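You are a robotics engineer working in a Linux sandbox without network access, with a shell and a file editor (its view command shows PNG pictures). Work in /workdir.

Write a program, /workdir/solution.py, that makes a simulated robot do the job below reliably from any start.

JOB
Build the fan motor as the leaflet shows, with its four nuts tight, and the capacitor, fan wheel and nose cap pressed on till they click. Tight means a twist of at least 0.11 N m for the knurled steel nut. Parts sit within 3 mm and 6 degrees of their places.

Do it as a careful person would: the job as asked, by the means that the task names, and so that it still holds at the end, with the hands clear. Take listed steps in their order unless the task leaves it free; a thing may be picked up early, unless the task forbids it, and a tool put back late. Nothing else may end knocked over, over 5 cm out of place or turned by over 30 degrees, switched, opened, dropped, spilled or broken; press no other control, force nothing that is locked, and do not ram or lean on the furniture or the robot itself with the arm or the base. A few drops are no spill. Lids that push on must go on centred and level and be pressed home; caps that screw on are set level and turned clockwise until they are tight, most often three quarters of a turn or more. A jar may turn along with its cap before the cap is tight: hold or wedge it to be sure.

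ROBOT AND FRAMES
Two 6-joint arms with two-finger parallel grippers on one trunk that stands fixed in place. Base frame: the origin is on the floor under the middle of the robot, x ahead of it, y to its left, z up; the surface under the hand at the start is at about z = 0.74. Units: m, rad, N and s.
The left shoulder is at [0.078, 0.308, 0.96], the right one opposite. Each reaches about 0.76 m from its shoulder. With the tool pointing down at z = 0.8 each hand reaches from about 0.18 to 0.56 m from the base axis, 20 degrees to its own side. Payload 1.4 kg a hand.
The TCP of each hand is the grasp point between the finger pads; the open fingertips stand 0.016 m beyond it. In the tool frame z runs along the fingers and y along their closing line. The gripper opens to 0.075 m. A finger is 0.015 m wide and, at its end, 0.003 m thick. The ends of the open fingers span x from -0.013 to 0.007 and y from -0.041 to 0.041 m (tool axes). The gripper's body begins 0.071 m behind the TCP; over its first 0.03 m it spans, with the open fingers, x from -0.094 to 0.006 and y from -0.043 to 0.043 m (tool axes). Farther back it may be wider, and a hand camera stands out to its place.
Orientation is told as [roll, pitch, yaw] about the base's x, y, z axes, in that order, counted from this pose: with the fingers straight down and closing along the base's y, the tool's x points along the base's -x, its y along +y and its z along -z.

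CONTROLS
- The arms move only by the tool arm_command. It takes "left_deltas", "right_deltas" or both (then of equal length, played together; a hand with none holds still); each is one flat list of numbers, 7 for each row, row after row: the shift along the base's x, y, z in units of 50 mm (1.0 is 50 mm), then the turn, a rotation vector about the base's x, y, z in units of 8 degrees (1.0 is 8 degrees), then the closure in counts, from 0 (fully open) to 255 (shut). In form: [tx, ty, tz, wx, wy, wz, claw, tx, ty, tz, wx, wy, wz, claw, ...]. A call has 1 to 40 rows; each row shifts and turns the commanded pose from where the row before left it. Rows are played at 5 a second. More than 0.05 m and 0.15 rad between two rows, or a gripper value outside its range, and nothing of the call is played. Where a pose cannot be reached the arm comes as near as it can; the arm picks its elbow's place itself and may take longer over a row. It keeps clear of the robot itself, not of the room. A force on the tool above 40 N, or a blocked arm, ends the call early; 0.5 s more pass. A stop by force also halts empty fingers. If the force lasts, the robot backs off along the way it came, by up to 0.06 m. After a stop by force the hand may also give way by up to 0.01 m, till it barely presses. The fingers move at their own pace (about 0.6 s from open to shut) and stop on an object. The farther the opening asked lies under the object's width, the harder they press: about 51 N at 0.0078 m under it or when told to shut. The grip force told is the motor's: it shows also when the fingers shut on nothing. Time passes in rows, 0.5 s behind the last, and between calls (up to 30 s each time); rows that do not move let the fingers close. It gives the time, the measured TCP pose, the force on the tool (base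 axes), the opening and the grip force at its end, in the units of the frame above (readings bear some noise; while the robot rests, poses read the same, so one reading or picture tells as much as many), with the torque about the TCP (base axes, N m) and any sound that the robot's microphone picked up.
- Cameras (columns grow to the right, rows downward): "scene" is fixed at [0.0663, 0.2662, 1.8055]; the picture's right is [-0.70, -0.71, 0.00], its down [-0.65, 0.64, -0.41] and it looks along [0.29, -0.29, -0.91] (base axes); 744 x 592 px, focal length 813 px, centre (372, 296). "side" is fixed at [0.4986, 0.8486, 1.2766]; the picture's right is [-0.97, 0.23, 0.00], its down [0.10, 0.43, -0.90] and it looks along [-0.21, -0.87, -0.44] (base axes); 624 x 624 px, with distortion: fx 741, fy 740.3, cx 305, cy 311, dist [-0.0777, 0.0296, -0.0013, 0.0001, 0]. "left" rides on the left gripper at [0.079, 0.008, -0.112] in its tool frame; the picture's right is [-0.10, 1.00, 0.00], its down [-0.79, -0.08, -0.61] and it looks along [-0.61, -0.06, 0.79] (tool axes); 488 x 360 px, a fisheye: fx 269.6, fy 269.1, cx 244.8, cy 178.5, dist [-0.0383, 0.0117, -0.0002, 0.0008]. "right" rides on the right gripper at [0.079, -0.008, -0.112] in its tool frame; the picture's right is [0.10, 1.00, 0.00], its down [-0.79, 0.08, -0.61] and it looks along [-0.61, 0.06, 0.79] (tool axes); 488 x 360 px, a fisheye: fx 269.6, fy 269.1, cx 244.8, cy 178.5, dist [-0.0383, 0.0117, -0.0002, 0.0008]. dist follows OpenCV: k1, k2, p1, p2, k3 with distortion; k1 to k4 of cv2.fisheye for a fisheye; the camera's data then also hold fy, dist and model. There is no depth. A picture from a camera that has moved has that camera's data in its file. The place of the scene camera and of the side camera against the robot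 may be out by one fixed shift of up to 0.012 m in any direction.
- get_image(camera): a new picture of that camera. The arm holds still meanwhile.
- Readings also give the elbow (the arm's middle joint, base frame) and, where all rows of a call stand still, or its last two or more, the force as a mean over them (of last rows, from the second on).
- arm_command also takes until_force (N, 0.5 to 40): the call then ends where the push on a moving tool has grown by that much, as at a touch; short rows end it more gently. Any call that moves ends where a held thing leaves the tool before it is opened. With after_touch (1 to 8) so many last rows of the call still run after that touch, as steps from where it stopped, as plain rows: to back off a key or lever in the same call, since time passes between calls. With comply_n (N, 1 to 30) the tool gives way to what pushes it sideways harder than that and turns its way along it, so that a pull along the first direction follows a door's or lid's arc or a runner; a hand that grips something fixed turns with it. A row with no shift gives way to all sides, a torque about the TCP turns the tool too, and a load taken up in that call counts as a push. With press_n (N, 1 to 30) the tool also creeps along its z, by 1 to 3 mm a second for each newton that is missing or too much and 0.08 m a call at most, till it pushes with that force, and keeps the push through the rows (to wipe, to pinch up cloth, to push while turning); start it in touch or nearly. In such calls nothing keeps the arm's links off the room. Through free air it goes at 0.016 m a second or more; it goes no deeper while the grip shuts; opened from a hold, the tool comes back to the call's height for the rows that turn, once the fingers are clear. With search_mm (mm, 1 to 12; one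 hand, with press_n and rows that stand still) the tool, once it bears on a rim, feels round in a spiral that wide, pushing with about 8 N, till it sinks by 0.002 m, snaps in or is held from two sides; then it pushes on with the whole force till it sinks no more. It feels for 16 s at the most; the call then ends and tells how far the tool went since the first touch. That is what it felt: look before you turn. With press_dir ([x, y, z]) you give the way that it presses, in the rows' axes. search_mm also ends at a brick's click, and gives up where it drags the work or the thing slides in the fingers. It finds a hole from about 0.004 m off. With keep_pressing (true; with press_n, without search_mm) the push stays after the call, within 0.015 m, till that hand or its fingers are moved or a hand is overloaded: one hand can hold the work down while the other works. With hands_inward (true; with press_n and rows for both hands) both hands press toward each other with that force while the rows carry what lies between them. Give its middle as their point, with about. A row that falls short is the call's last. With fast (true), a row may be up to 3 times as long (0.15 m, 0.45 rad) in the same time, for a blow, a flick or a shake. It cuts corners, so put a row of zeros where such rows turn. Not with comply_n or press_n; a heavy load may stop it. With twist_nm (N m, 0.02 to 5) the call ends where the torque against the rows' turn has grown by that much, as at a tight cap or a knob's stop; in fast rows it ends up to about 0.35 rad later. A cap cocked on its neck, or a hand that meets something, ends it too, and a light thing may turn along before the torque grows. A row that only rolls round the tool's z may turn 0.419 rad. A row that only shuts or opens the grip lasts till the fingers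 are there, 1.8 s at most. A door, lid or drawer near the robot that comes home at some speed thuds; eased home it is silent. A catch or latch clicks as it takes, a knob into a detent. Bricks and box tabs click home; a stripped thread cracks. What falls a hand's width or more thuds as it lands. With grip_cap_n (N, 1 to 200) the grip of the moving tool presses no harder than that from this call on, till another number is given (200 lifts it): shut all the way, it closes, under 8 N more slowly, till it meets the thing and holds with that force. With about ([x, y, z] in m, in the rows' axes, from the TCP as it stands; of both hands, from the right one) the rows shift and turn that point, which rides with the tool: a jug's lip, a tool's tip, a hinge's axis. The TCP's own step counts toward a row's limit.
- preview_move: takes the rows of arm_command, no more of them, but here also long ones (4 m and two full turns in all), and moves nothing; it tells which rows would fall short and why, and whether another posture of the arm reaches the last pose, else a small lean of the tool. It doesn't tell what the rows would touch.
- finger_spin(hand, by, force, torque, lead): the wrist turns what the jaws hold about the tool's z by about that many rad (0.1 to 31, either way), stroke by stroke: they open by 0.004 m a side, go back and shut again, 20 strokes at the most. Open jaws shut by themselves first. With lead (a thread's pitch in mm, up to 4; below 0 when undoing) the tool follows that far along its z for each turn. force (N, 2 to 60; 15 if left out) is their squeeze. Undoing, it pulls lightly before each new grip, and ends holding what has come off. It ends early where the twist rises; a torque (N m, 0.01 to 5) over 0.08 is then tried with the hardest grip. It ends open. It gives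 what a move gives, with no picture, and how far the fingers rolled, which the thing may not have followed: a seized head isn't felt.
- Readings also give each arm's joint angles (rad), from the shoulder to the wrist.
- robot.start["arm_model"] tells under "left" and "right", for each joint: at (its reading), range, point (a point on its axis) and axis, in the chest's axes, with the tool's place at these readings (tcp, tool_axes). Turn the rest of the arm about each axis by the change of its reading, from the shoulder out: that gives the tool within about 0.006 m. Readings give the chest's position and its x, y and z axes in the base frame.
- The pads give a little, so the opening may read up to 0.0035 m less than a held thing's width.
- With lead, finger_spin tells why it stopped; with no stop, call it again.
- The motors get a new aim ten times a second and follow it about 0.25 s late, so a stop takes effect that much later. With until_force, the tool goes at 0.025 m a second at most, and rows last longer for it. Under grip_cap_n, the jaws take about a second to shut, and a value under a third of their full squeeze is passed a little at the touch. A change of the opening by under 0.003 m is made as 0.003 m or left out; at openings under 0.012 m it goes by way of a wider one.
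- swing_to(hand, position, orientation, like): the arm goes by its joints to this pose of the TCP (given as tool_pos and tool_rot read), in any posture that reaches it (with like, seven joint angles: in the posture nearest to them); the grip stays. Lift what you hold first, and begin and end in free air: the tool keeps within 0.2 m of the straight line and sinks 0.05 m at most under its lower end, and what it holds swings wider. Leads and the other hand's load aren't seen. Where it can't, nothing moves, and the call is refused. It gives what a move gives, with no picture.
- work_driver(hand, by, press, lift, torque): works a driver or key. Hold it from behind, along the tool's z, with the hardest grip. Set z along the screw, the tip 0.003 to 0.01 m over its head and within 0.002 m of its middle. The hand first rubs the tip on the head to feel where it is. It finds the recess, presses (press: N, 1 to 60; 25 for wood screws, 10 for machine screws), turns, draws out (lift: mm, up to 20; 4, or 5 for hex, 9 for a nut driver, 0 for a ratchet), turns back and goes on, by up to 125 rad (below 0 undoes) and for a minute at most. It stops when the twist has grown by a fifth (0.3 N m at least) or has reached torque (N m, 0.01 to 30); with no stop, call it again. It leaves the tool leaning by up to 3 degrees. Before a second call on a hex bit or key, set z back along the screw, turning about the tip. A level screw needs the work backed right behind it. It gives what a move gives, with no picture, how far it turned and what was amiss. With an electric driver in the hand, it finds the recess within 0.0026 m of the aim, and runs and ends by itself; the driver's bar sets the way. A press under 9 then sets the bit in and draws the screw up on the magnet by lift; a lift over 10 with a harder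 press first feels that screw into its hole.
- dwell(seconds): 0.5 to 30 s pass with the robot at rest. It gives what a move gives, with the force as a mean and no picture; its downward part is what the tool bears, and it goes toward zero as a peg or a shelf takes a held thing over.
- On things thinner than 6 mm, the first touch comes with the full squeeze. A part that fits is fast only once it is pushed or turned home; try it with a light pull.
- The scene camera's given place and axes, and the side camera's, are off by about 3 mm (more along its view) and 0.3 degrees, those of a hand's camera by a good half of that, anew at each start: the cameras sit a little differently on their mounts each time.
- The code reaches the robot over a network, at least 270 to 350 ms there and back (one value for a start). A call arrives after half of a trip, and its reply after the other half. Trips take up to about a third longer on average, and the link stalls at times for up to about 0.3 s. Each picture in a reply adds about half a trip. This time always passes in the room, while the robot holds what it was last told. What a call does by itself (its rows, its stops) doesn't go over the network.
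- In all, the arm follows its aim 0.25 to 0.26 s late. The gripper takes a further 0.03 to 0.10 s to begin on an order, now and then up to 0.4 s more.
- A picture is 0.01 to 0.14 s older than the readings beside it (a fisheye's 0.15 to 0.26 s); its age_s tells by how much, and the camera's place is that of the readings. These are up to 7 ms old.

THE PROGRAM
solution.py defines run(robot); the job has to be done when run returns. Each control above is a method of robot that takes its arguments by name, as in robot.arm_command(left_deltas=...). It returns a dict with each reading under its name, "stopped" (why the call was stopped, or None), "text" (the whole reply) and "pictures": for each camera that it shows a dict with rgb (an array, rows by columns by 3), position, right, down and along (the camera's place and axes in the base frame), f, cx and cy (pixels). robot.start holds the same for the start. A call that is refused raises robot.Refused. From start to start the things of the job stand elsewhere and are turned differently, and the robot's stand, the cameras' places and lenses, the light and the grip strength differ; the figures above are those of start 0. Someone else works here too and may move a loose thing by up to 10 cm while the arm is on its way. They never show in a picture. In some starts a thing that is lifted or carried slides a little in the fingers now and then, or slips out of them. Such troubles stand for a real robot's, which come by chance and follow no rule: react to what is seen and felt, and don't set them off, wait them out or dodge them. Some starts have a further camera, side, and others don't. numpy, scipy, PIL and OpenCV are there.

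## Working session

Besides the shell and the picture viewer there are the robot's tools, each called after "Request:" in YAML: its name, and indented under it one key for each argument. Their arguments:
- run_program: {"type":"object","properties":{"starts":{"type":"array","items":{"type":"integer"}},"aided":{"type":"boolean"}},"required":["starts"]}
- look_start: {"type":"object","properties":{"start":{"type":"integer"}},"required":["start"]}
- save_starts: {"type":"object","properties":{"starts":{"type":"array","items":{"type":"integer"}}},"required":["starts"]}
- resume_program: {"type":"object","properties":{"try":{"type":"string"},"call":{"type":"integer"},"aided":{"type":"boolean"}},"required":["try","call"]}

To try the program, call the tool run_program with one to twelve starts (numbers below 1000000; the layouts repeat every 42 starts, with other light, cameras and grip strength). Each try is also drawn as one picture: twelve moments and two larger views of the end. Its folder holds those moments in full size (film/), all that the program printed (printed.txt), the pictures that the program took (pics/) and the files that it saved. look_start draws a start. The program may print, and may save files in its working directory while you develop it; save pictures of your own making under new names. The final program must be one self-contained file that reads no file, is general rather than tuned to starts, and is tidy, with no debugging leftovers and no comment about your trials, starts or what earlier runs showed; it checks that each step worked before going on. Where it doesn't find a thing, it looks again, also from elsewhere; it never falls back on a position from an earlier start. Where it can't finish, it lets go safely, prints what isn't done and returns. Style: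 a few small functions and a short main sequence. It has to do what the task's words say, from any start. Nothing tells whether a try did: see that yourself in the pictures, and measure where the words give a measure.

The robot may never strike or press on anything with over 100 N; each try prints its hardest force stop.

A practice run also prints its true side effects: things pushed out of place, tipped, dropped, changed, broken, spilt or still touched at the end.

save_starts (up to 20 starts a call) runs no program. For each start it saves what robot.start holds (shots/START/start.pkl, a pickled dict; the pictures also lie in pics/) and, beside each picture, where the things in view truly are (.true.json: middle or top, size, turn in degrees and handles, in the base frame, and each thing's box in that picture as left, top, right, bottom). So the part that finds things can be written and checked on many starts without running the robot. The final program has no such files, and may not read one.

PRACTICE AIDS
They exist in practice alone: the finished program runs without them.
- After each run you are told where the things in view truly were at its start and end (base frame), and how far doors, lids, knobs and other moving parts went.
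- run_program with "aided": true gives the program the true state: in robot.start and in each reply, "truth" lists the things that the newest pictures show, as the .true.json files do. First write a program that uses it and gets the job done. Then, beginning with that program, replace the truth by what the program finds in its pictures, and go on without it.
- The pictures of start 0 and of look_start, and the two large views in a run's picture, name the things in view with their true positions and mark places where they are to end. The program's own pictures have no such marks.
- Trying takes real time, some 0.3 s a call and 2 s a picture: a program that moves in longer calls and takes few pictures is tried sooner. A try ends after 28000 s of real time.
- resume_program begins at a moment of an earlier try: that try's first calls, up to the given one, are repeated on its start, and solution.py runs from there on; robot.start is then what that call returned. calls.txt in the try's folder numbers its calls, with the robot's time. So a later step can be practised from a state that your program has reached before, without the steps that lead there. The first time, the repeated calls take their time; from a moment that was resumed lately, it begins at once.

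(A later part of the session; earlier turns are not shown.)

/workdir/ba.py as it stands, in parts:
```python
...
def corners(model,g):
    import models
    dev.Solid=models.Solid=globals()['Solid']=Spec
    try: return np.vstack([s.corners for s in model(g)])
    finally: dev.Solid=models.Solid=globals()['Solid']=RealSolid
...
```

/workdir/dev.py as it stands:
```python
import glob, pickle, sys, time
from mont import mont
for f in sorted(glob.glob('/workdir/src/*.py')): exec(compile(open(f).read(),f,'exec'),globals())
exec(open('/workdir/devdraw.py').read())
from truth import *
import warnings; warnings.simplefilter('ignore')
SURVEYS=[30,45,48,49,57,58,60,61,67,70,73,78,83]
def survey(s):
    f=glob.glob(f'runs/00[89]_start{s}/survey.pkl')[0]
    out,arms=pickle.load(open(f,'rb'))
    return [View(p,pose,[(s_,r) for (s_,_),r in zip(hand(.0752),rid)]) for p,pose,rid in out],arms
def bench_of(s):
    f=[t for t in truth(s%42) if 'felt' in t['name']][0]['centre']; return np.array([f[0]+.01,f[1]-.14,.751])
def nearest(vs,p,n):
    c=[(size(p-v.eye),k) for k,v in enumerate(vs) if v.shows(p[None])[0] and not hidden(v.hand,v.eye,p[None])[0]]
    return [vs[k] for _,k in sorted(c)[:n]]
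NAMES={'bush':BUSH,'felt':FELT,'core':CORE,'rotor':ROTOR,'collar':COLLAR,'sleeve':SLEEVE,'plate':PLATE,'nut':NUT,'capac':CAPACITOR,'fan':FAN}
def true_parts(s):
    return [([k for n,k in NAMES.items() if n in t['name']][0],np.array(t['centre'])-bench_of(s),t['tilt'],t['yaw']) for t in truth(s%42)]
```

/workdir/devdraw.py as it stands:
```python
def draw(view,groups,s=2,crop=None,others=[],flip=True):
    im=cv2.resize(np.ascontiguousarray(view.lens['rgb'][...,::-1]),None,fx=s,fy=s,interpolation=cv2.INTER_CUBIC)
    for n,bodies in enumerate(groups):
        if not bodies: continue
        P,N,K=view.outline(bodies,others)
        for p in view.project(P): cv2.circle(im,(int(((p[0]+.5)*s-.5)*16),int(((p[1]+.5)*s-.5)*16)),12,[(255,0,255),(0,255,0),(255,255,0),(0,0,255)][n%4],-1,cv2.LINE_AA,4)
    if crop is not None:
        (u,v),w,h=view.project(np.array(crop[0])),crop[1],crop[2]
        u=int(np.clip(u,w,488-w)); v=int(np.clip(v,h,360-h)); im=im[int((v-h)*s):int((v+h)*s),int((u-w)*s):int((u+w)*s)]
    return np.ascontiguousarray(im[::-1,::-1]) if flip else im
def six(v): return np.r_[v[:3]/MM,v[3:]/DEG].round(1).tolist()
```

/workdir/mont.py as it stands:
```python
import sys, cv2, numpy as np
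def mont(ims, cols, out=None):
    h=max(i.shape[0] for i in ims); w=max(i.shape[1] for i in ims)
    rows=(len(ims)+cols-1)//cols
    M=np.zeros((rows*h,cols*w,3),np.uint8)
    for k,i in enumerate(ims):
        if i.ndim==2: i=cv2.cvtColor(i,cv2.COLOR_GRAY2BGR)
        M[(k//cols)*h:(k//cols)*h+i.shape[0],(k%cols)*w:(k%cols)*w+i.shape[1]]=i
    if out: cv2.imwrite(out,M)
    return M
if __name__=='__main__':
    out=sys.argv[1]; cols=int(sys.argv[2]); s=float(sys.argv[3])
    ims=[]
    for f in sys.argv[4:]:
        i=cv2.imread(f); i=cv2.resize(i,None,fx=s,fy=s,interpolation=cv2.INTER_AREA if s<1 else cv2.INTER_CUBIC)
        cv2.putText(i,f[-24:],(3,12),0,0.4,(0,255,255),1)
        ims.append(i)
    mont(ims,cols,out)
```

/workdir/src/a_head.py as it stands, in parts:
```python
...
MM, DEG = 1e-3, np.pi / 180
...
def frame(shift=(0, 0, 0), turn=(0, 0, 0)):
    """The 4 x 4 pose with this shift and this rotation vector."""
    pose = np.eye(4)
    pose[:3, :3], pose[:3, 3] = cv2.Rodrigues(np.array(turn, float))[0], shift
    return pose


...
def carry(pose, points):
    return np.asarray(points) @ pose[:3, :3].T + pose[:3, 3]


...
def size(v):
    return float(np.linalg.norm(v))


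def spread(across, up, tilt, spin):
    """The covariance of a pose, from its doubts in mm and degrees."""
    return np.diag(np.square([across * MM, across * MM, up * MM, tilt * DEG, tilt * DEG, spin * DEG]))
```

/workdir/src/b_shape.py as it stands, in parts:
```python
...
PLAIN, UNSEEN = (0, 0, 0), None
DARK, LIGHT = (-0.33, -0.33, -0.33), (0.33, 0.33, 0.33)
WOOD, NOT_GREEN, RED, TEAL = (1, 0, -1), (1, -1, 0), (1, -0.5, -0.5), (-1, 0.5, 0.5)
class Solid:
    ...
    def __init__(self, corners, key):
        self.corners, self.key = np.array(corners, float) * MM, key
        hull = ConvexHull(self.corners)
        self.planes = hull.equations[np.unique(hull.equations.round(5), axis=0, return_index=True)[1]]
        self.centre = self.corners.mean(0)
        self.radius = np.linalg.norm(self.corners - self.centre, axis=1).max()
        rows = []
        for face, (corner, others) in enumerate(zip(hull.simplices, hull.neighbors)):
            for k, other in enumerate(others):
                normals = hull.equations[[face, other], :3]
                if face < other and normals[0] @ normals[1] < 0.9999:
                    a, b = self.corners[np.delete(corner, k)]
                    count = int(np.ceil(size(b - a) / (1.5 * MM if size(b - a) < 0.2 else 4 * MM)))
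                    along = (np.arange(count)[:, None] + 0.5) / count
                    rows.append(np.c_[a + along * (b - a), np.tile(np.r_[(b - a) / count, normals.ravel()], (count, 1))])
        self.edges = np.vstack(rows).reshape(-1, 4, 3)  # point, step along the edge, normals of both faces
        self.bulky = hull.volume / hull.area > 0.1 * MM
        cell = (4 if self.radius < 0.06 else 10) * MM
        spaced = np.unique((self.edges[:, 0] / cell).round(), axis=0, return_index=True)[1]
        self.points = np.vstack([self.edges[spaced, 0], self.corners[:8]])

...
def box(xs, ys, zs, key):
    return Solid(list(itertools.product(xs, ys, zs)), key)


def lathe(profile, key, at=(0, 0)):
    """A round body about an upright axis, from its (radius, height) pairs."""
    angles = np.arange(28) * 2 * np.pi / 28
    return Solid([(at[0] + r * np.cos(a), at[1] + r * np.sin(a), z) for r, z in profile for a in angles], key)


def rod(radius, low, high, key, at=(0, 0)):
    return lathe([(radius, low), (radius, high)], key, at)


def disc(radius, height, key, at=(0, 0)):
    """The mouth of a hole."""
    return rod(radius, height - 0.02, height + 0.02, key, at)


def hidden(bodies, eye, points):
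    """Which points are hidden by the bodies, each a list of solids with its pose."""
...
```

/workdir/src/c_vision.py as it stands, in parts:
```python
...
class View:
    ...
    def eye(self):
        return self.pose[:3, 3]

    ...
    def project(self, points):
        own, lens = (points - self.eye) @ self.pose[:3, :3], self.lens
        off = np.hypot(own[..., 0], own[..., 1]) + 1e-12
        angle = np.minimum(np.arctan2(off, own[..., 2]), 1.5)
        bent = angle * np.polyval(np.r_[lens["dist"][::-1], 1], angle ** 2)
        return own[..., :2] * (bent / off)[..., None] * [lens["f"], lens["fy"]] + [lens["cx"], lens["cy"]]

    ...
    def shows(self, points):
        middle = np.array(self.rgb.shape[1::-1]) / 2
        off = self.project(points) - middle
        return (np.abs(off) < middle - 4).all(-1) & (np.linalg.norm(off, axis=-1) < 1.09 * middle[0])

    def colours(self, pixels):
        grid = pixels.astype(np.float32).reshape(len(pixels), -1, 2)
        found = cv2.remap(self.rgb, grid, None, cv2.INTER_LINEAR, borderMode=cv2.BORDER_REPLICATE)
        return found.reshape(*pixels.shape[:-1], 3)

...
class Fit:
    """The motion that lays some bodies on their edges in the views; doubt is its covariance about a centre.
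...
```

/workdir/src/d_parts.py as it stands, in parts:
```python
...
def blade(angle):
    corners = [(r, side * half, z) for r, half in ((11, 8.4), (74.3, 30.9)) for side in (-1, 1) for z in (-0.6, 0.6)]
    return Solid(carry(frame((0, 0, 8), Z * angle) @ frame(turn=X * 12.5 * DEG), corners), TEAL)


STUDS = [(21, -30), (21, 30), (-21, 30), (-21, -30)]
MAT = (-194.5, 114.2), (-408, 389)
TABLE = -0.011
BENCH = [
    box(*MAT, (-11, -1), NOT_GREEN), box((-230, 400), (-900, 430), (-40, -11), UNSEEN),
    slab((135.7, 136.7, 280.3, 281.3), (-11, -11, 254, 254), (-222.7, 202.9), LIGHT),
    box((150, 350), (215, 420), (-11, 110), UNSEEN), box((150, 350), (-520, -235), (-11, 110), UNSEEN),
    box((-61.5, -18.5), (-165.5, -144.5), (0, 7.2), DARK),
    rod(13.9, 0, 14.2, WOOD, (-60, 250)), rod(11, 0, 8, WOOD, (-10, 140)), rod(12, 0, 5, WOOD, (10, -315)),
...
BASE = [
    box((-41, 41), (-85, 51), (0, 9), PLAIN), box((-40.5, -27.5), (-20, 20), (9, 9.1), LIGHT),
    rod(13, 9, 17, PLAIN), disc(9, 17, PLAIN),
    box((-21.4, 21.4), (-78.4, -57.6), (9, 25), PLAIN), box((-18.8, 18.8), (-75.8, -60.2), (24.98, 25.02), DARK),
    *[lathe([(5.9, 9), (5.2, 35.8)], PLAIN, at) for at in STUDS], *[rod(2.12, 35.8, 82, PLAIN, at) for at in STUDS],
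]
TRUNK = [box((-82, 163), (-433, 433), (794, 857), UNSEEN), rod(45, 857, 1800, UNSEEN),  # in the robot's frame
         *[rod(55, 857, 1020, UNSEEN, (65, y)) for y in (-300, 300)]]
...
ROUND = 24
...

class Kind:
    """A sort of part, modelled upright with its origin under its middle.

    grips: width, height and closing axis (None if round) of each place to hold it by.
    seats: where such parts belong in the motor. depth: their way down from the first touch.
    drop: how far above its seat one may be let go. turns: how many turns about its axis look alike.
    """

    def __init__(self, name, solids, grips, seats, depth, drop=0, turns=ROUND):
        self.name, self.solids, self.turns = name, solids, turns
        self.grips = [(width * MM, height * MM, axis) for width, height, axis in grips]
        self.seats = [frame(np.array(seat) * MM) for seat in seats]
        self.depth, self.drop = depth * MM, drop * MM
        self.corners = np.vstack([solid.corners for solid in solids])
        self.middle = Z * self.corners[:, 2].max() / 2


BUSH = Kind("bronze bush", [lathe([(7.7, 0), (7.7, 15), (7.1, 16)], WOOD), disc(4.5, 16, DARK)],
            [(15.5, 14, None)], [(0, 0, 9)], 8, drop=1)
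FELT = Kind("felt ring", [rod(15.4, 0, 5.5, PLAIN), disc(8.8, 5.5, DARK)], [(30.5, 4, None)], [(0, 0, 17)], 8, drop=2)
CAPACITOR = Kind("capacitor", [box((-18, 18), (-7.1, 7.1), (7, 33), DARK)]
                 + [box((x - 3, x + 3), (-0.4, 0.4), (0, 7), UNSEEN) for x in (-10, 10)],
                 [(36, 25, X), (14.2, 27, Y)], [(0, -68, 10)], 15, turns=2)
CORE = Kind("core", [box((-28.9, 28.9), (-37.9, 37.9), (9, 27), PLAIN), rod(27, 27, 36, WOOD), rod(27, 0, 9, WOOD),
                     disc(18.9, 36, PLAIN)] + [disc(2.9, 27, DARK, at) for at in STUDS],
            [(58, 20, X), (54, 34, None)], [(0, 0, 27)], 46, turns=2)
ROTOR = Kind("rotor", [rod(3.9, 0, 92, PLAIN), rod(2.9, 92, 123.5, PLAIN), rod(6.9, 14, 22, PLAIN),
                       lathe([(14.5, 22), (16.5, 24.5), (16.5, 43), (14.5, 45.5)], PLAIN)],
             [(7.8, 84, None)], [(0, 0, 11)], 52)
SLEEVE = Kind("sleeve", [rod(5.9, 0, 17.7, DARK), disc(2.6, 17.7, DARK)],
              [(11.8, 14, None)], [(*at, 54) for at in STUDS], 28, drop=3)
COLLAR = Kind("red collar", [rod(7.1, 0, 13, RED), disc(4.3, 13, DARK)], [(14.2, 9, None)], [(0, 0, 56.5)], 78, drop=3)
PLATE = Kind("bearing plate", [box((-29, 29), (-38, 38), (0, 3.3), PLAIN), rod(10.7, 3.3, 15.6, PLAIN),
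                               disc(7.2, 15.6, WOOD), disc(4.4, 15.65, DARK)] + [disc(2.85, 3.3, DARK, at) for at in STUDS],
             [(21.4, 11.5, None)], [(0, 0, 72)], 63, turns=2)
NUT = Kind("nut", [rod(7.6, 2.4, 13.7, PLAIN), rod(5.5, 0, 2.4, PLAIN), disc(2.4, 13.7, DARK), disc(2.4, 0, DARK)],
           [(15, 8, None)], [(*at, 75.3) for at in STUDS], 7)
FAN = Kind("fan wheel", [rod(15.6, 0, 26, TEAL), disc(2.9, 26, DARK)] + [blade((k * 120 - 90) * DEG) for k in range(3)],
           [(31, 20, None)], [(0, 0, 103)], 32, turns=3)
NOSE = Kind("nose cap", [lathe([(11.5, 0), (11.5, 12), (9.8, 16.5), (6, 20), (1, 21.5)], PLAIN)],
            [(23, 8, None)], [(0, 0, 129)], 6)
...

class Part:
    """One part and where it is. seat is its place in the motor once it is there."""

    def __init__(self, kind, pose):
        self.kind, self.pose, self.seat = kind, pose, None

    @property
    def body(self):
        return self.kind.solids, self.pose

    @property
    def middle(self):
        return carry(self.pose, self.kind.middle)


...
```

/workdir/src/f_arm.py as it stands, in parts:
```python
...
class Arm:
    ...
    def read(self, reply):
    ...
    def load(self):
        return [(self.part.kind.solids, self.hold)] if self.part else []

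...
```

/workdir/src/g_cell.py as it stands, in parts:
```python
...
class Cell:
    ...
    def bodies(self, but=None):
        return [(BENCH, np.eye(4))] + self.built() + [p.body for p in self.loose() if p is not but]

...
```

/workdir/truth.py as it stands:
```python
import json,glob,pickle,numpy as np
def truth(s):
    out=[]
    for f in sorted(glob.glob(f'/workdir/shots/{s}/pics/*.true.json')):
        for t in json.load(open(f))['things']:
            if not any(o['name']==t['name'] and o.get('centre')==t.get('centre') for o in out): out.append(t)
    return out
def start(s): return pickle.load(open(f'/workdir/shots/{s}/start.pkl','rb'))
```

```bash
cd /workdir && python3 - <<'E'
import re
s=open('src/d_parts.py').read()
a=s.index('class Kind:'); b=s.index('class Part:')
new='''class Kind:
    """A sort of part, modelled upright with its origin under its middle.

    tint: its colour where the mat's is a grey of 150. grips: width, height and closing axis (None if
    round) of each place to hold it by. seats: where such parts belong in the motor. depth: their way
    down from the first touch. turns: how many turns about its axis look alike. tilts: how it can rest.
    """

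    def __init__(self, name, solids, tint, grips, seats, depth, turns=ROUND, tilts=(0, 90)):
        self.name, self.solids, self.tint, self.turns, self.tilts = name, solids, tint, turns, tilts
        self.grips = [(width * MM, height * MM, axis) for width, height, axis in grips]
        self.seats, self.depth = [frame(np.array(seat) * MM) for seat in seats], depth * MM
        self.corners = np.vstack([solid.corners for solid in solids])
        self.radius, self.height = np.linalg.norm(self.corners[:, :2], axis=1).max(), self.corners[:, 2].max()
        self.middle = max(solids, key=lambda solid: solid.volume).centre


BUSH = Kind("bronze bush", [lathe([(7.7, 0), (7.7, 15), (7.1, 16)], WOOD), disc(4.5, 16, DARK)], (125, 88, 40),
            [(15.5, 14, None)], [(0, 0, 9)], 8)
FELT = Kind("felt ring", [rod(15.4, 0, 5.5, PLAIN), disc(8.8, 5.5, DARK)], (175, 168, 125),
            [(30.5, 4, None)], [(0, 0, 17)], 8, tilts=(0,))
CAPACITOR = Kind("capacitor", [box((-18, 18), (-7.1, 7.1), (7, 33), DARK)]
                 + [box((x - 3.1, x + 3.1), (-0.4, 0.4), (0, 7), LIGHT) for x in (-10, 10)], (42, 42, 46),
                 [(36, 25, X), (14.2, 27, Y)], [(0, -68, 10)], 15, turns=2)
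CORE = Kind("core", [box((-28.9, 28.9), (-37.9, 37.9), (9, 27), PLAIN), rod(27, 27, 36, WOOD), rod(27, 0, 9, WOOD),
                     disc(18.9, 36, PLAIN)] + [disc(2.9, 27, DARK, at) for at in STUDS], (130, 65, 28),
            [(58, 20, X), (54, 34, None)], [(0, 0, 27)], 46, turns=2, tilts=(0,))
ROTOR = Kind("rotor", [rod(3.9, 0, 92, PLAIN), rod(2.9, 92, 123.5, PLAIN), rod(6.9, 14, 22, PLAIN),
                       lathe([(14.5, 22), (16.5, 24.5), (16.5, 43), (14.5, 45.5)], PLAIN)], None,
             [(7.8, 84, None)], [(0, 0, 11)], 52)
SLEEVE = Kind("sleeve", [rod(5.9, 0, 17.7, DARK), disc(2.6, 17.7, DARK)], (34, 34, 37),
              [(11.8, 14, None)], [(*at, 54) for at in STUDS], 28)
COLLAR = Kind("red collar", [rod(7.1, 0, 13, RED), disc(4.3, 13, DARK)], (125, 40, 38),
              [(14.2, 9, None)], [(0, 0, 56.5)], 78)
PLATE = Kind("bearing plate", [box((-29, 29), (-38, 38), (0, 3.3), PLAIN), rod(10.7, 3.3, 15.6, PLAIN), disc(7.2, 15.6, WOOD),
                               disc(4.4, 15.65, DARK)] + [disc(2.85, 3.3, DARK, at) for at in STUDS], None,
             [(21.4, 11.5, None)], [(0, 0, 72)], 63, turns=2, tilts=(0,))
NUT = Kind("nut", [rod(7.6, 2.4, 13.7, PLAIN), rod(5.5, 0, 2.4, PLAIN), disc(2.4, 13.7, DARK), disc(2.4, 0, DARK)], None,
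           [(15, 8, None)], [(*at, 75.3) for at in STUDS], 7, tilts=(0, 90, 180))
FAN = Kind("fan wheel", [rod(15.6, 0, 26, TEAL), disc(2.9, 26, DARK)] + [blade((k * 120 - 90) * DEG) for k in range(3)],
           (61, 151, 166), [(31, 20, None)], [(0, 0, 103)], 32, turns=3, tilts=(0,))
NOSE = Kind("nose cap", [lathe([(11.8, 0), (11.8, 8), (10.9, 13), (8.6, 17.3), (5, 20.3), (1, 21.5)], PLAIN),
                         disc(2.9, 0, DARK)], None, [(23, 8, None)], [(0, 0, 129)], 6, tilts=(0, 90, 180))
STEPS = [BUSH, CAPACITOR, FELT, CORE, ROTOR, COLLAR, SLEEVE, PLATE, NUT, FAN, NOSE]


'''
open('src/d_parts.py','w').write(s[:a]+new+s[b:])
s=open('src/b_shape.py').read()
s=s.replace("self.bulky = hull.volume / hull.area > 0.1 * MM","self.volume, self.bulky = hull.volume, hull.volume / hull.area > 0.1 * MM")
open('src/b_shape.py','w').write(s)
E
cat > src/e_find.py <<'E'
# ---------------------------------------------------------------- finding parts

GRID = np.moveaxis(np.mgrid[-0.25:0.13:0.002, -0.52:0.43:0.002, 0:1][..., 0], 0, -1)
STANDS = [((-0.01, 0.14), 0.016, 0.008), ((0.06, -0.17), 0.02, 0.01), ((0.01, -0.315), 0.02, 0.005)]


def floor_at(points):
    """The height of the mat, or of the table beside it."""
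    low, high = np.array(MAT).T * MM
    return np.where(((points[..., :2] > low) & (points[..., :2] < high)).all(-1), 0, TABLE)


def likeness(colours, tint):
    """How close colours are to a tint; without one, their brightness."""
    ratio = np.log((colours + 15) / (np.array(tint or (150, 150, 150), np.float32) + 15))
    light = ratio.mean(-1)
    return np.exp(-(light / 0.5) ** 2 - ((ratio - light[..., None]) ** 2).sum(-1) / 0.25 ** 2) if tint else light


def spots(views, kind, known):
    """The places where a patch of this kind's size and colour stands out, best first."""
    points = GRID + Z * (floor_at(GRID)[..., None] + kind.middle[2])
    width, maps = 0.6 * kind.radius / 0.002, []
    for view in views:
        seen = view.shows(points) & (np.linalg.norm(points - view.eye, axis=-1) < 0.42)
        seen[seen] = ~hidden(view.hand + known, view.eye, points[seen])
        dx, dy = np.gradient(likeness(view.colours(view.project(points)), kind.tint))
        seen = cv2.erode(seen.astype(np.float32), np.ones((3, 3)))
        share, xx, yy, xy = (cv2.GaussianBlur(seen * m, (0, 0), width) for m in (1, dx * dx, dy * dy, dx * dy))
        weight = share ** 2 / np.linalg.norm(points - view.eye, axis=-1) ** 4
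        maps.append((weight * np.sqrt(np.abs(xx + yy - np.hypot(xx - yy, 2 * xy)) / (share + 0.05)), weight))
    total, weight = np.sum(maps, axis=0)
    score = total / (weight + 10)
    peaks = (score == cv2.dilate(score, np.ones((2 * round(width) + 1,) * 2))) & (score > 0)
    return points[peaks][np.argsort(-score[peaks])]


def rests(kind, spot):
    """The poses in which a part may rest at a spot, each with its doubt."""
    reach = 2.5 + 0.1 * kind.radius / MM
    for tilt in kind.tilts:
        turns = 1 if tilt == 90 else kind.turns
        for yaw in np.arange(0, 359 / turns, 30 if tilt != 90 else 45):
            pose = frame(turn=Z * yaw * DEG) @ frame(turn=X * tilt * DEG) @ frame(-kind.middle)
            pose[:3, 3] += (*spot[:2], floor_at(spot) - carry(pose, kind.corners)[:, 2].min())
            loose = kind in (FELT, PLATE, FAN, CAPACITOR)
            lean = 12 if kind is CAPACITOR else 3 if loose else 0.5
            yield pose, spread(reach, 4 if loose else 0.5, lean, 20 if turns < ROUND else 0.1)


def match(views, kind, spot, known):
    """How well a part of this kind fits a spot, and the part."""
    views = [v for v in views if v.shows(spot) and not hidden(v.hand + known, v.eye, spot[None])[0]]
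    views, best = sorted(views, key=lambda v: size(v.eye - spot))[:4], (0, None)
    for pose, doubt in rests(kind, spot) if views else ():
        fit = Fit(views, [(kind.solids, pose)], doubt, carry(pose, kind.middle), known, tries=100)
        best = max(best, (fit.quality * fit.count / (fit.count + 10), Part(kind, fit.motion @ pose)), key=lambda b: b[0])
    return best
E
cat > t17.py <<'E'
exec(open('dev.py').read())
for s in map(int,sys.argv[1:]):
    vs,arms=survey(s); T=true_parts(s); t=time.time()
    known=[(BENCH,np.eye(4)),(BASE,np.eye(4)),(TRUNK,arms[0][0])]
    print('start',s)
    for kind in [FAN,CORE,PLATE,FELT,CAPACITOR,BUSH,COLLAR,SLEEVE,ROTOR,NOSE,NUT]:
        n=len(kind.seats); S=spots(vs,kind,known)[:n+(6 if kind.tint is None else 2)]
        R=[match(vs,kind,p,known) for p in S]; out=[]
        for i,(q,part) in enumerate(R):
            if part is None: continue
            c=carry(part.pose,Z*kind.height/2); d=min([size(c-p) for k,p,_,_ in T if k is kind] or [1])
            out.append('%s%.2f'%('*' if d<.008 else '',q)+('(%.1f,%d)'%(d*1000,np.arccos(part.pose[2,2])/DEG) if d<.008 else ''))
        print('  ',kind.name[:6],' '.join(out),'| t',round(time.time()-t))
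        for q,part in sorted(R,key=lambda r:-r[0])[:n]:
            if part: known.append(part.body)
E
(python3 t17.py 30 > o1.txt 2>&1 &  python3 t17.py 48 > o2.txt 2>&1; wait); cat o1.txt o2.txt
```

```text
start 30
   fan wh 0.60 0.14 0.06 | t 9
   core *0.66(0.5,0) 0.21 0.08 | t 19
   bearin *0.50(2.0,2) 0.14 0.14 0.13 0.22 0.09 0.10 | t 39
   felt r 0.13 0.15 0.13 | t 47
   capaci 0.31 0.16 *0.56(1.5,0) | t 61
   bronze 0.19 *0.67(0.3,0) 0.18 | t 73
   red co *0.71(0.6,0) 0.14 0.12 | t 85
   sleeve *0.68(0.5,0) *0.65(0.6,0) *0.66(0.2,0) *0.67(0.3,0) *0.69(0.3,0) 0.37 | t 101
   rotor 0.15 0.14 0.13 0.09 0.11 0.13 0.15 | t 125
   nose c 0.21 0.23 0.21 0.33 0.16 0.20 | t 142
   nut *0.51(1.3,0) 0.40 0.40 0.42 *0.35(1.5,179) 0.42 0.36 *0.34(2.9,89) 0.42 | t 165
start 48
   fan wh *0.55(7.2,8) 0.13 0.11 | t 9
   core *0.70(0.7,0) 0.11 0.21 | t 21
   bearin *0.54(2.3,0) 0.23 0.34 0.20 0.11 0.08 0.26 | t 42
   felt r 0.14 0.13 | t 49
   capaci 0.17 0.19 0.17 | t 65
   bronze *0.64(0.5,0) 0.18 0.23 | t 77
   red co *0.59(0.6,0) 0.15 0.35 | t 89
   sleeve *0.60(0.3,0) *0.64(0.2,0) *0.53(0.4,0) 0.23 *0.53(0.4,0) 0.20 | t 104
   rotor 0.18 0.10 0.15 0.13 0.15 0.17 0.15 | t 128
   nose c 0.28 0.17 0.29 0.23 0.21 0.20 0.21 | t 149
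   nut *0.52(2.1,0) 0.24 0.40 0.23 0.37 *0.45(0.9,0) 0.53 0.36 *0.56(0.4,0) 0.45 | t 169
```

```bash
cd /workdir && cat > src/e_find.py <<'E'
# ---------------------------------------------------------------- finding parts

GRID = np.moveaxis(np.mgrid[-0.25:0.13:0.002, -0.52:0.43:0.002, 0:1][..., 0], 0, -1)
STANDS = {FELT: frame((-0.01, 0.14, 0.008)), PLATE: frame((0.06, -0.17, 0.01)), CAPACITOR: frame((-0.04, -0.155, 0.002))}


def floor_at(points):
    """The height of the mat, or of the table beside it."""
    low, high = np.array(MAT).T * MM
    return np.where(((points[..., :2] > low) & (points[..., :2] < high)).all(-1), 0, TABLE)


def likeness(colours, tint):
    """How close colours are to a tint; without one, their brightness."""
    ratio = np.log((colours + 15) / (np.array(tint or (150, 150, 150), np.float32) + 15))
    light = ratio.mean(-1)
    return np.exp(-(light / 0.5) ** 2 - ((ratio - light[..., None]) ** 2).sum(-1) / 0.25 ** 2) if tint else light


def bare(view, known):
    """The pixels of a view that show the mat or the table and none of the known bodies."""
    height, width = view.rgb.shape[:2]
    rays = view.rays(np.moveaxis(np.mgrid[1.5:height:4, 1.5:width:4][::-1], 0, -1))
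    ends = view.eye + rays * (view.eye[2] / np.maximum(-rays[..., 2:], 0.1))
    free = (ends > GRID[0, 0] - Z).all(-1) & (ends < GRID[-1, -1] + Z * MM).all(-1)
    free[free] = ~hidden(view.hand + known, view.eye, ends[free])
    return cv2.erode(cv2.resize(free.astype(np.float32), (width, height)), np.ones((5, 5)))


def spots(views, kind, known):
    """The places where a patch of this kind's size and colour stands out, best first, with their scores."""
    points = GRID + Z * (floor_at(GRID)[..., None] + kind.middle[2])
    width, maps = 0.6 * kind.radius / 0.002, []
    for view in views:
        pixels = view.project(points).astype(np.float32)
        seen = cv2.erode(view.shows(points) * np.floor(cv2.remap(bare(view, known), pixels, None, cv2.INTER_NEAREST)), None)
        dx, dy = np.gradient(likeness(view.colours(pixels), kind.tint))
        share, xx, yy, xy = (cv2.GaussianBlur(seen * m, (0, 0), width) for m in (1, dx * dx, dy * dy, dx * dy))
        weight = share ** 2 / np.linalg.norm(points - view.eye, axis=-1) ** 4
        maps.append((weight * np.sqrt(np.abs(xx + yy - np.hypot(xx - yy, 2 * xy)) / (share + 0.05)), weight))
    total, weight = np.sum(maps, axis=0)
    score = total / (weight + 10)
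    global DBG; DBG=score
    peaks = (score == cv2.dilate(score, np.ones((2 * round(width) + 1,) * 2))) & (score > 0)
    return sorted(zip(score[peaks], points[peaks]), key=lambda spot: -spot[0])


def rests(kind, spot):
    """The poses in which a part may rest at a spot, each with its doubt."""
    reach = 2.5 + 0.1 * kind.radius / MM
    loose = kind in (FELT, PLATE, FAN, CAPACITOR)
    lean = 12 if kind is CAPACITOR else 3 if loose else 0.5
    for tilt in kind.tilts:
        turns = 1 if tilt == 90 else kind.turns
        for yaw in np.arange(0, 359 / turns, 30 if tilt != 90 else 45):
            pose = frame(turn=Z * yaw * DEG) @ frame(turn=X * tilt * DEG) @ frame(-kind.middle)
            pose[:3, 3] += (*spot[:2], floor_at(spot) - carry(pose, kind.corners)[:, 2].min())
            yield pose, spread(reach, 4 if loose else 0.5, lean, 20 if turns < ROUND else 0.1)


def match(views, kind, guesses, known):
    """How well a part of this kind fits the best of these guesses, and the part."""
    best = (0, None)
    for pose, doubt in guesses:
        middle = carry(pose, kind.middle)
        near = [v for v in views if v.shows(middle) and not hidden(v.hand, v.eye, middle[None])[0]]
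        fit = Fit(sorted(near, key=lambda v: size(v.eye - middle))[:4], [(kind.solids, pose)], doubt, middle, known, 100)
        best = max(best, (fit.quality * fit.count / (fit.count + 10), Part(kind, fit.motion @ pose)), key=lambda b: b[0])
    return best
E
cat > t17.py <<'E'
exec(open('dev.py').read())
for s in map(int,sys.argv[1:]):
    vs,arms=survey(s); T=true_parts(s); t=time.time()
    known=[(BENCH,np.eye(4)),(BASE,np.eye(4)),(TRUNK,arms[0][0])]
    print('start',s)
    for kind in [PLATE,FELT,FAN,CORE,CAPACITOR,BUSH,COLLAR,SLEEVE,ROTOR,NOSE,NUT]:
        n=len(kind.seats); S=spots(vs,kind,known)[:n+(6 if kind.tint is None else 2)] if kind not in(PLATE,FELT) else []
        R=[(sc,*match(vs,kind,rests(kind,p),known)) for sc,p in S]; out=[]
        if kind in STANDS: R.append((0,*match(vs,kind,[(STANDS[kind],spread(2,1,2,5))],known)))
        for i,(sc,q,part) in enumerate(R):
            if part is None: continue
            c=carry(part.pose,Z*kind.height/2); d=min([size(c-p) for k,p,_,_ in T if k is kind] or [1])
            out.append('%s%d/%d'%('*' if d<.008 else '',sc*1000,q*100)+('(%.1f,%d)'%(d*1000,np.arccos(part.pose[2,2])/DEG) if d<.008 else ''))
        print('  ',kind.name[:6],' '.join(out),'| t',round(time.time()-t))
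        if kind in (NUT,NOSE,ROTOR): cv2.imwrite(f'v/m{s}{kind.name[:2]}.png',np.clip(DBG[::-1,::-1]/DBG.max()*255,0,255).astype(np.uint8))
        for _,q,part in sorted(R,key=lambda r:-r[1])[:n]:
            if part: known.append(part.body)
E
(python3 t17.py 30 > o1.txt 2>&1 &  python3 t17.py 48 > o2.txt 2>&1; wait); cat o1.txt o2.txt; python3 mont.py v/a.png 3 1.2 v/m30{ro,no,nu}.png v/m48{ro,no,nu}.png
```

```text
start 30
   bearin *0/48(1.5,1) | t 0
   felt r *0/67(1.0,0) | t 0
   fan wh 101/60 3/13 2/5 | t 4
   core *142/65(0.5,0) 2/7 0/13 | t 8
   capaci 161/19 153/19 152/19 *0/47(0.7,1) | t 14
   bronze *282/69(0.3,0) 23/1 23/18 | t 18
   red co *263/70(0.6,0) 1/0 1/1 | t 22
   sleeve *252/64(0.6,0) *246/67(0.5,0) *235/66(0.2,0) *228/67(0.3,0) 155/13 119/21 | t 30
   rotor 167/9 *165/55(0.5,0) 103/19 98/21 96/16 95/16 91/20 | t 46
   nose c 235/20 180/19 139/21 101/43 100/19 83/18 77/20 | t 62
   nut *311/51(1.3,0) *218/34(1.5,179) *173/34(2.9,89) 115/22 96/19 94/24 93/33 89/25 83/23 82/18 | t 83
start 48
   bearin *0/52(1.1,0) | t 0
   felt r *0/66(0.4,0) | t 0
   fan wh *93/55(7.2,8) 3/11 3/15 | t 4
   core *137/69(0.7,0) 40/11 1/7 | t 9
   capaci 151/18 144/16 132/24 0/24 | t 15
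   bronze *292/64(0.4,0) 30/2 26/15 | t 19
   red co *233/59(0.6,0) 5/5 1/1 | t 23
   sleeve *239/60(0.3,0) *238/63(0.2,0) *200/52(0.4,0) *174/52(0.4,0) *170/52(1.0,0) 148/15 | t 32
   rotor 168/20 145/25 *144/50(0.6,0) 122/18 103/9 85/9 79/19 | t 52
   nose c 223/25 186/22 167/20 146/19 134/17 86/22 82/22 | t 69
   nut *225/51(2.1,0) *200/53(1.6,0) *184/44(0.9,0) *158/55(0.4,0) 110/19 102/23 98/23 97/27 93/28 92/12 | t 89
```

View /workdir/v/a.png

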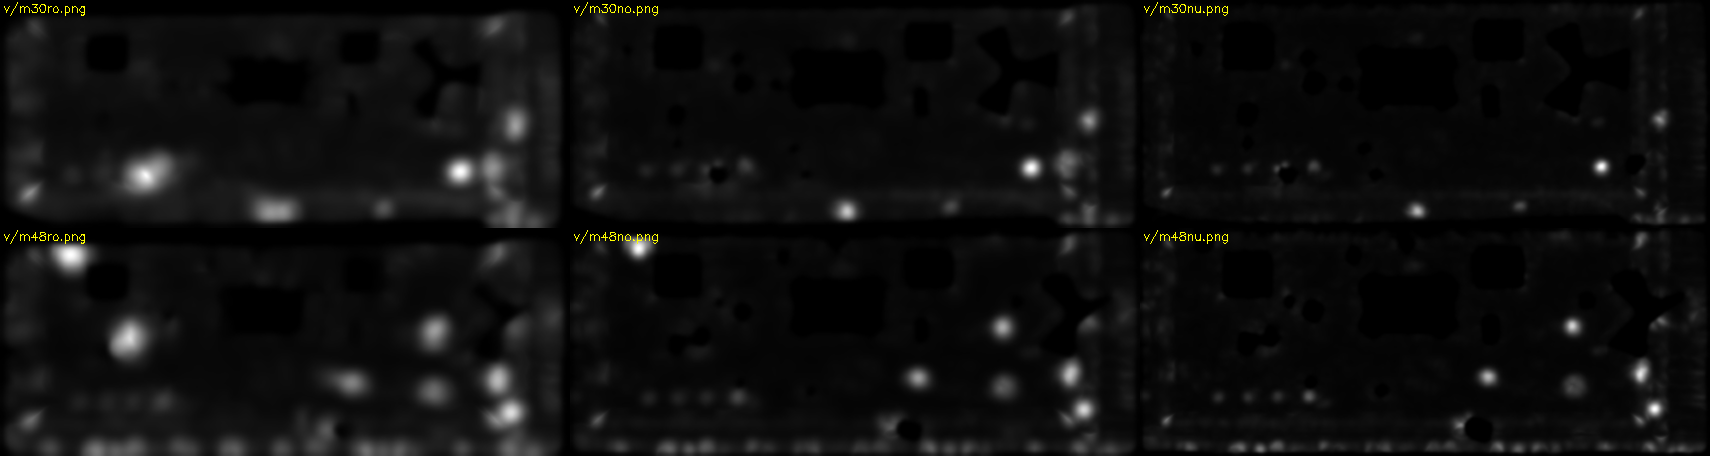

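```bash
cd /workdir && python3 - <<'E'
s=open('src/e_find.py').read()
s=s.replace("np.mgrid[-0.25:0.13:0.002, -0.52:0.43:0.002, 0:1]","np.mgrid[-0.24:0.13:0.002, -0.52:0.42:0.002, 0:1]")
s=s.replace('''    ends = view.eye + rays * (view.eye[2] / np.maximum(-rays[..., 2:], 0.1))
    free = (ends > GRID[0, 0] - Z).all(-1) & (ends < GRID[-1, -1] + Z * MM).all(-1)
''','''    ends, below = (view.eye + rays * (view.eye[2] - z) / np.maximum(-rays[..., 2:], 0.1) for z in (0, TABLE))
    free = ((below > GRID[0, 0]) & (below < GRID[-1, -1]))[..., :2].all(-1) & (rays[..., 2] < -0.1)
''')
s=s.replace("    global DBG; DBG=score\n","")
s=s.replace("best first, with their scores.","best first.").replace("return sorted(zip(score[peaks], points[peaks]), key=lambda spot: -spot[0])","return points[peaks][np.argsort(-score[peaks])]")
s=s.replace("turns = 1 if tilt == 90 else kind.turns","turns = 1 if tilt % 180 else kind.turns").replace("30 if tilt != 90 else 45","45 if tilt % 180 else 30")
s+='''

def seek(views, kind, count, known):
    """Up to so many parts of a kind that the views show beside the known bodies."""
    found = [match(views, kind, [(STANDS[kind], spread(2, 1, 2, 5))], known)] if kind in STANDS else []
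    if not found or found[0][0] < 0.4:
        for spot in spots(views, kind, known)[:count + 7]:
            if sum(quality > 0.45 for quality, _ in found) < count:
                found.append(match(views, kind, rests(kind, spot), known))
    parts = []
    for quality, part in sorted(found, key=lambda f: -f[0]):
        if quality > 0.3 and all(size(part.middle - p.middle) > 1.5 * kind.radius for p in parts):
            parts.append(part); part.q=quality
    return parts[:count]
'''
open('src/e_find.py','w').write(s)
s=open('src/d_parts.py').read()
s=s.replace("[(0, -68, 10)], 15, turns=2)","[(0, -68, 10)], 15, turns=2, tilts=(0, 70, 90, 110))")
open('src/d_parts.py','w').write(s)
E
cat > t17.py <<'E'
exec(open('dev.py').read())
for s in map(int,sys.argv[1:]):
    vs,arms=survey(s); T=true_parts(s); t=time.time(); out=[]
    known=[(BENCH,np.eye(4)),(BASE,np.eye(4)),(TRUNK,arms[0][0])]; allp=[]
    for kind in [PLATE,FELT,FAN,CORE,BUSH,COLLAR,SLEEVE,CAPACITOR,ROTOR,NUT,NOSE]:
        P=seek(vs,kind,len(kind.seats),known); out.append(kind.name[:4]+':'+'-'*(len(kind.seats)-len(P)))
        for part in P:
            c=carry(part.pose,Z*kind.height/2); d,tilt=min([(size(c-p),tl) for k,p,tl,_ in T if k is kind] or [(0,0)])
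            e=np.arccos(part.pose[2,2])/DEG
            out.append('%d'%(part.q*100)+('(%.0fmm,%d/%d)'%(d*1000,e,tilt) if d>.002 or abs(e-tilt)>6 else ''))
            known.append(part.body); allp.append((kind.name,part.pose))
    pickle.dump(allp,open(f'v/found{s}.pkl','wb'))
    print(s,' '.join(out),'| t',round(time.time()-t),flush=True)
E
(OMP_NUM_THREADS=1 python3 t17.py 30 45 48 49 57 58 83 > o1.txt 2>&1 &  OMP_NUM_THREADS=1 python3 t17.py 60 61 67 70 73 78 > o2.txt 2>&1; wait); cat o1.txt o2.txt
```

```text
30 bear: 48 felt: 67 fan : 60(9mm,0/0) core: 65 bron: 69 red : 70 slee: 68 67 66 64 capa: 47 roto: 55 nut: 51 34 34 33(13mm,89/180) nose: 43 | t 58
45 bear: 52 felt: 70 fan : 63(8mm,0/0) core: 67 bron: 63 red : 73 slee: 63 62 60 58 capa: 66 roto: 58 nut: 58 56 54 49(2mm,0/0) nose: 47 | t 30
48 bear: 52 felt: 66 fan : 55(7mm,8/9) core: 69 bron: 64 red : 58 slee:- 63 60 52 capa: 45 roto: 50 nut: 55 53 51(2mm,0/0) 44 nose: 41 | t 77
49 bear: 54 felt: 62 fan : 49(9mm,1/0) core: 54 bron: 63 red : 56 slee: 57 53 51 42 capa:- roto: 43 nut: 60 57 57 33(136mm,90/0) nose: 44 | t 129
57 bear: 47 felt: 67 fan : 51(9mm,0/0) core: 67 bron: 68 red : 62 slee:- 64 61 61 capa: 43 roto: 60 nut: 62 61 59 49 nose: 42 | t 59
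58 bear: 49 felt: 64 fan : 51(9mm,0/0) core: 58 bron: 58 red : 60 slee: 61 51 51 46 capa: 35(2mm,118/116) roto: 47 nut: 60 57 53 51 nose: 57 | t 88
83 bear: 59 felt: 65 fan : 61(9mm,0/0) core: 67 bron: 58 red : 65 slee:- 66 59 57 capa: 54 roto: 58 nut: 61 58 56 54 nose: 48 | t 47
60 bear: 53 felt: 64 fan : 42(8mm,0/0) core: 54 bron: 53 red : 58 slee:- 62 51 49 capa: 42 roto: 38 nut: 66 64 51 37(367mm,90/0) nose: 46 | t 88
61 bear: 50 felt: 67 fan : 48(10mm,7/8) core: 69 bron: 71 red : 69 slee: 65 64 61 61 capa: 68 roto: 59 nut: 60 54 48 42 nose: 41 | t 62
67 bear: 57 felt: 65 fan : 64(8mm,0/0) core: 61 bron: 69 red : 67 slee: 65 64 64 62 capa: 46 roto: 56 nut: 58 53 53 34 nose: 39 | t 63
70 bear: 56 felt: 61 fan : 68(8mm,5/5) core: 50 bron: 65 red : 64 slee:- 62 51 51 capa: 54 roto: 43 nut: 63 62 55 51 nose: 44 | t 77
73 bear: 49 felt: 60 fan : 50(8mm,4/5) core: 53 bron: 61 red : 65 slee:- 65 54 51 capa: 65 roto: 48 nut: 62 58 43 37(125mm,89/90) nose: 46 | t 71
78 bear: 48 felt: 63 fan : 47(10mm,1/0) core: 53 bron: 62 red : 62 slee: 55 51 49 40 capa: 55 roto: 44 nut: 53 50(1mm,0/180) 44 39(3mm,179/180) nose: 43(0mm,179/0) | t 107
```

```bash
cd /workdir && python3 - <<'E'
s=open('src/e_find.py').read()
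a=s.index('def seek(')
s=s[:a]+'''def seek(views, kind, count, known):
    """Up to so many parts of a kind that the views show beside the known bodies."""
    if kind in STANDS:
        quality, part = match(views, kind, [(STANDS[kind], spread(2, 1, 2, 5))], known)
        if quality > 0.4:
            part.q=quality
            return [part]
    found = []
    for spot in spots(views, kind, known)[:count + 7]:
        if sum(q > 0.45 for q, _ in found) < count and all(size((spot - p.middle)[:2]) > 2 * kind.radius for _, p in found):
            quality, part = match(views, kind, rests(kind, spot), known)
            if quality > 0.3:
                found.append((quality, part)); part.q=quality
    return [part for _, part in sorted(found, key=lambda f: -f[0])[:count]]
'''
open('src/e_find.py','w').write(s)
E
cat > t18.py <<'E'
exec(open('dev.py').read())
ims=[]; KN={k.name:k for k in STEPS}
for s in [30,48,49,57,60,67,73,78,83,70]:
    vs,arms=survey(s); F=pickle.load(open(f'v/found{s}.pkl','rb'))
    for k,p,tilt,yaw in true_parts(s):
        if k in (NUT,SLEEVE,CAPACITOR):
            d=min([(size(carry(q,Z*k.height/2)-p),abs(np.arccos(q[2,2])/DEG-tilt)) for n,q in F if n==k.name] or [(1,0)])
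            if d[0]>.004 or d[1]>20:
                print(s,k.name,(p*1000).round(),tilt,yaw); V=nearest(vs,p,2)
                ims+=[draw(v,[[(k.solids,q) for n,q in F if n==k.name]],3,(p,30,30)) for v in V]+[np.zeros((180,180,3),np.uint8)]*(2-len(V))
mont(ims,10,'v/a.png')
E
python3 t18.py
```

```text
30 nut [-221. -205.   -4.] 180 -85.0
48 sleeve [107. 317.   9.] 0 -18.0
49 nut [-222. -198.   -4.] 180 -156.0
49 capacitor [-191.    4.    7.] 90 174.0
57 sleeve [-79. -80.   9.] 0 51.0
60 sleeve [-36. 199.   9.] 0 177.0
60 nut [-133. -424.   -4.] 90 177.0
73 sleeve [-113.  120.    9.] 0 -3.0
73 nut [-204.   36.   -4.] 90 -91.0
78 nut [-221.   68.   -4.] 180 161.0
83 sleeve [-53. 231.   9.] 0 -158.0
70 sleeve [-113.  248.    9.] 0 -62.0
```

View /workdir/v/a.png

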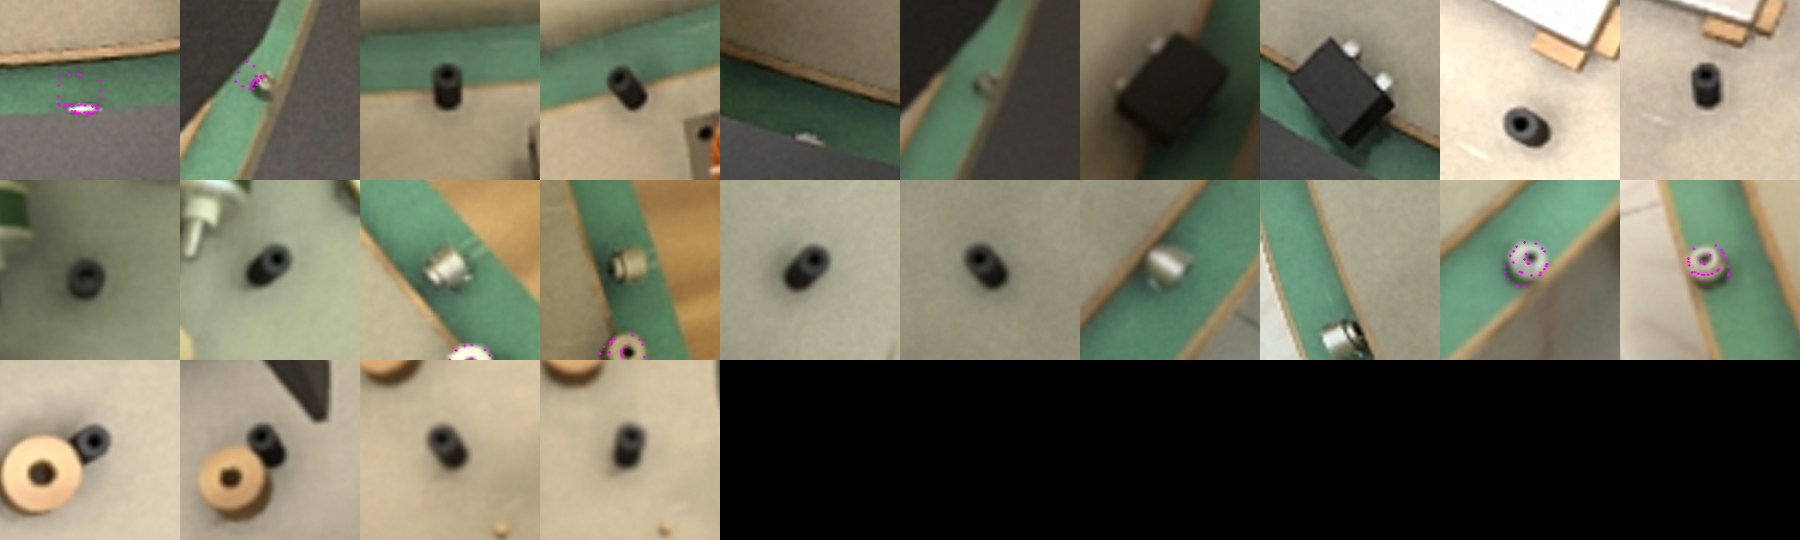

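```bash
cd /workdir && python3 - <<'E'
s=open('src/e_find.py').read()
s=s.replace('''    for tilt in kind.tilts:
''','''    floors = set(floor_at(spot + 0.4 * kind.radius * np.array([X, -X, Y, -Y])))
    for tilt, floor in itertools.product(kind.tilts, floors):
''').replace("(*spot[:2], floor_at(spot) - carry","(*spot[:2], floor - carry")
open('src/e_find.py','w').write(s)
E
(OMP_NUM_THREADS=1 python3 t17.py 30 45 48 49 57 58 83 > o1.txt 2>&1 &  OMP_NUM_THREADS=1 python3 t17.py 60 61 67 70 73 78 > o2.txt 2>&1; wait); cat o1.txt o2.txt | sed 's/bear.*slee/slee/'
```

```text
30 slee: 68 67 66 64 capa: 47 roto: 55 nut: 51 37(72mm,90/0) 34 34 nose: 43 | t 68
45 slee: 63 62 60 58 capa: 67 roto: 58 nut: 58 56 54 49(2mm,0/0) nose: 47 | t 29
48 slee: 63 60 52 52 capa: 44 roto: 50 nut: 55 53 51(2mm,0/0) 44 nose: 41 | t 102
49 slee: 57 53 51 42 capa: 46 roto: 43 nut: 60 57 57 39(113mm,90/0) nose: 46 | t 86
57 slee: 65 64 61 61 capa: 43 roto: 60 nut: 62 61 59 51 nose: 42 | t 48
58 slee: 61 51 51 46 capa: 37(10mm,71/116) roto: 47 nut: 60 57 53 51 nose: 57 | t 100
83 slee: 66 59 59 57 capa: 54 roto: 58 nut: 61 58 56 54 nose: 48 | t 49
60 slee: 61 53 51 49 capa:- roto: 38 nut: 66 64 51 31(13mm,89/90) nose: 46 | t 115
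61 slee: 65 64 61 61 capa: 69 roto: 59 nut: 60 54 48 43 nose: 41 | t 64
67 slee: 65 64 64 62 capa: 46 roto: 56 nut: 58 53 53 33(42mm,90/0) nose: 39 | t 73
70 slee: 62 54 51 50 capa: 55 roto: 43 nut: 63 62 55 51 nose: 44 | t 77
73 slee: 65 54 52 51 capa: 65 roto: 48 nut: 62 58 43 35(348mm,89/90) nose: 46 | t 69
78 slee: 55 52 49 41 capa: 55 roto: 44 nut: 53 50(1mm,0/180) 44 39(3mm,179/180) nose: 43(0mm,179/0) | t 108
```

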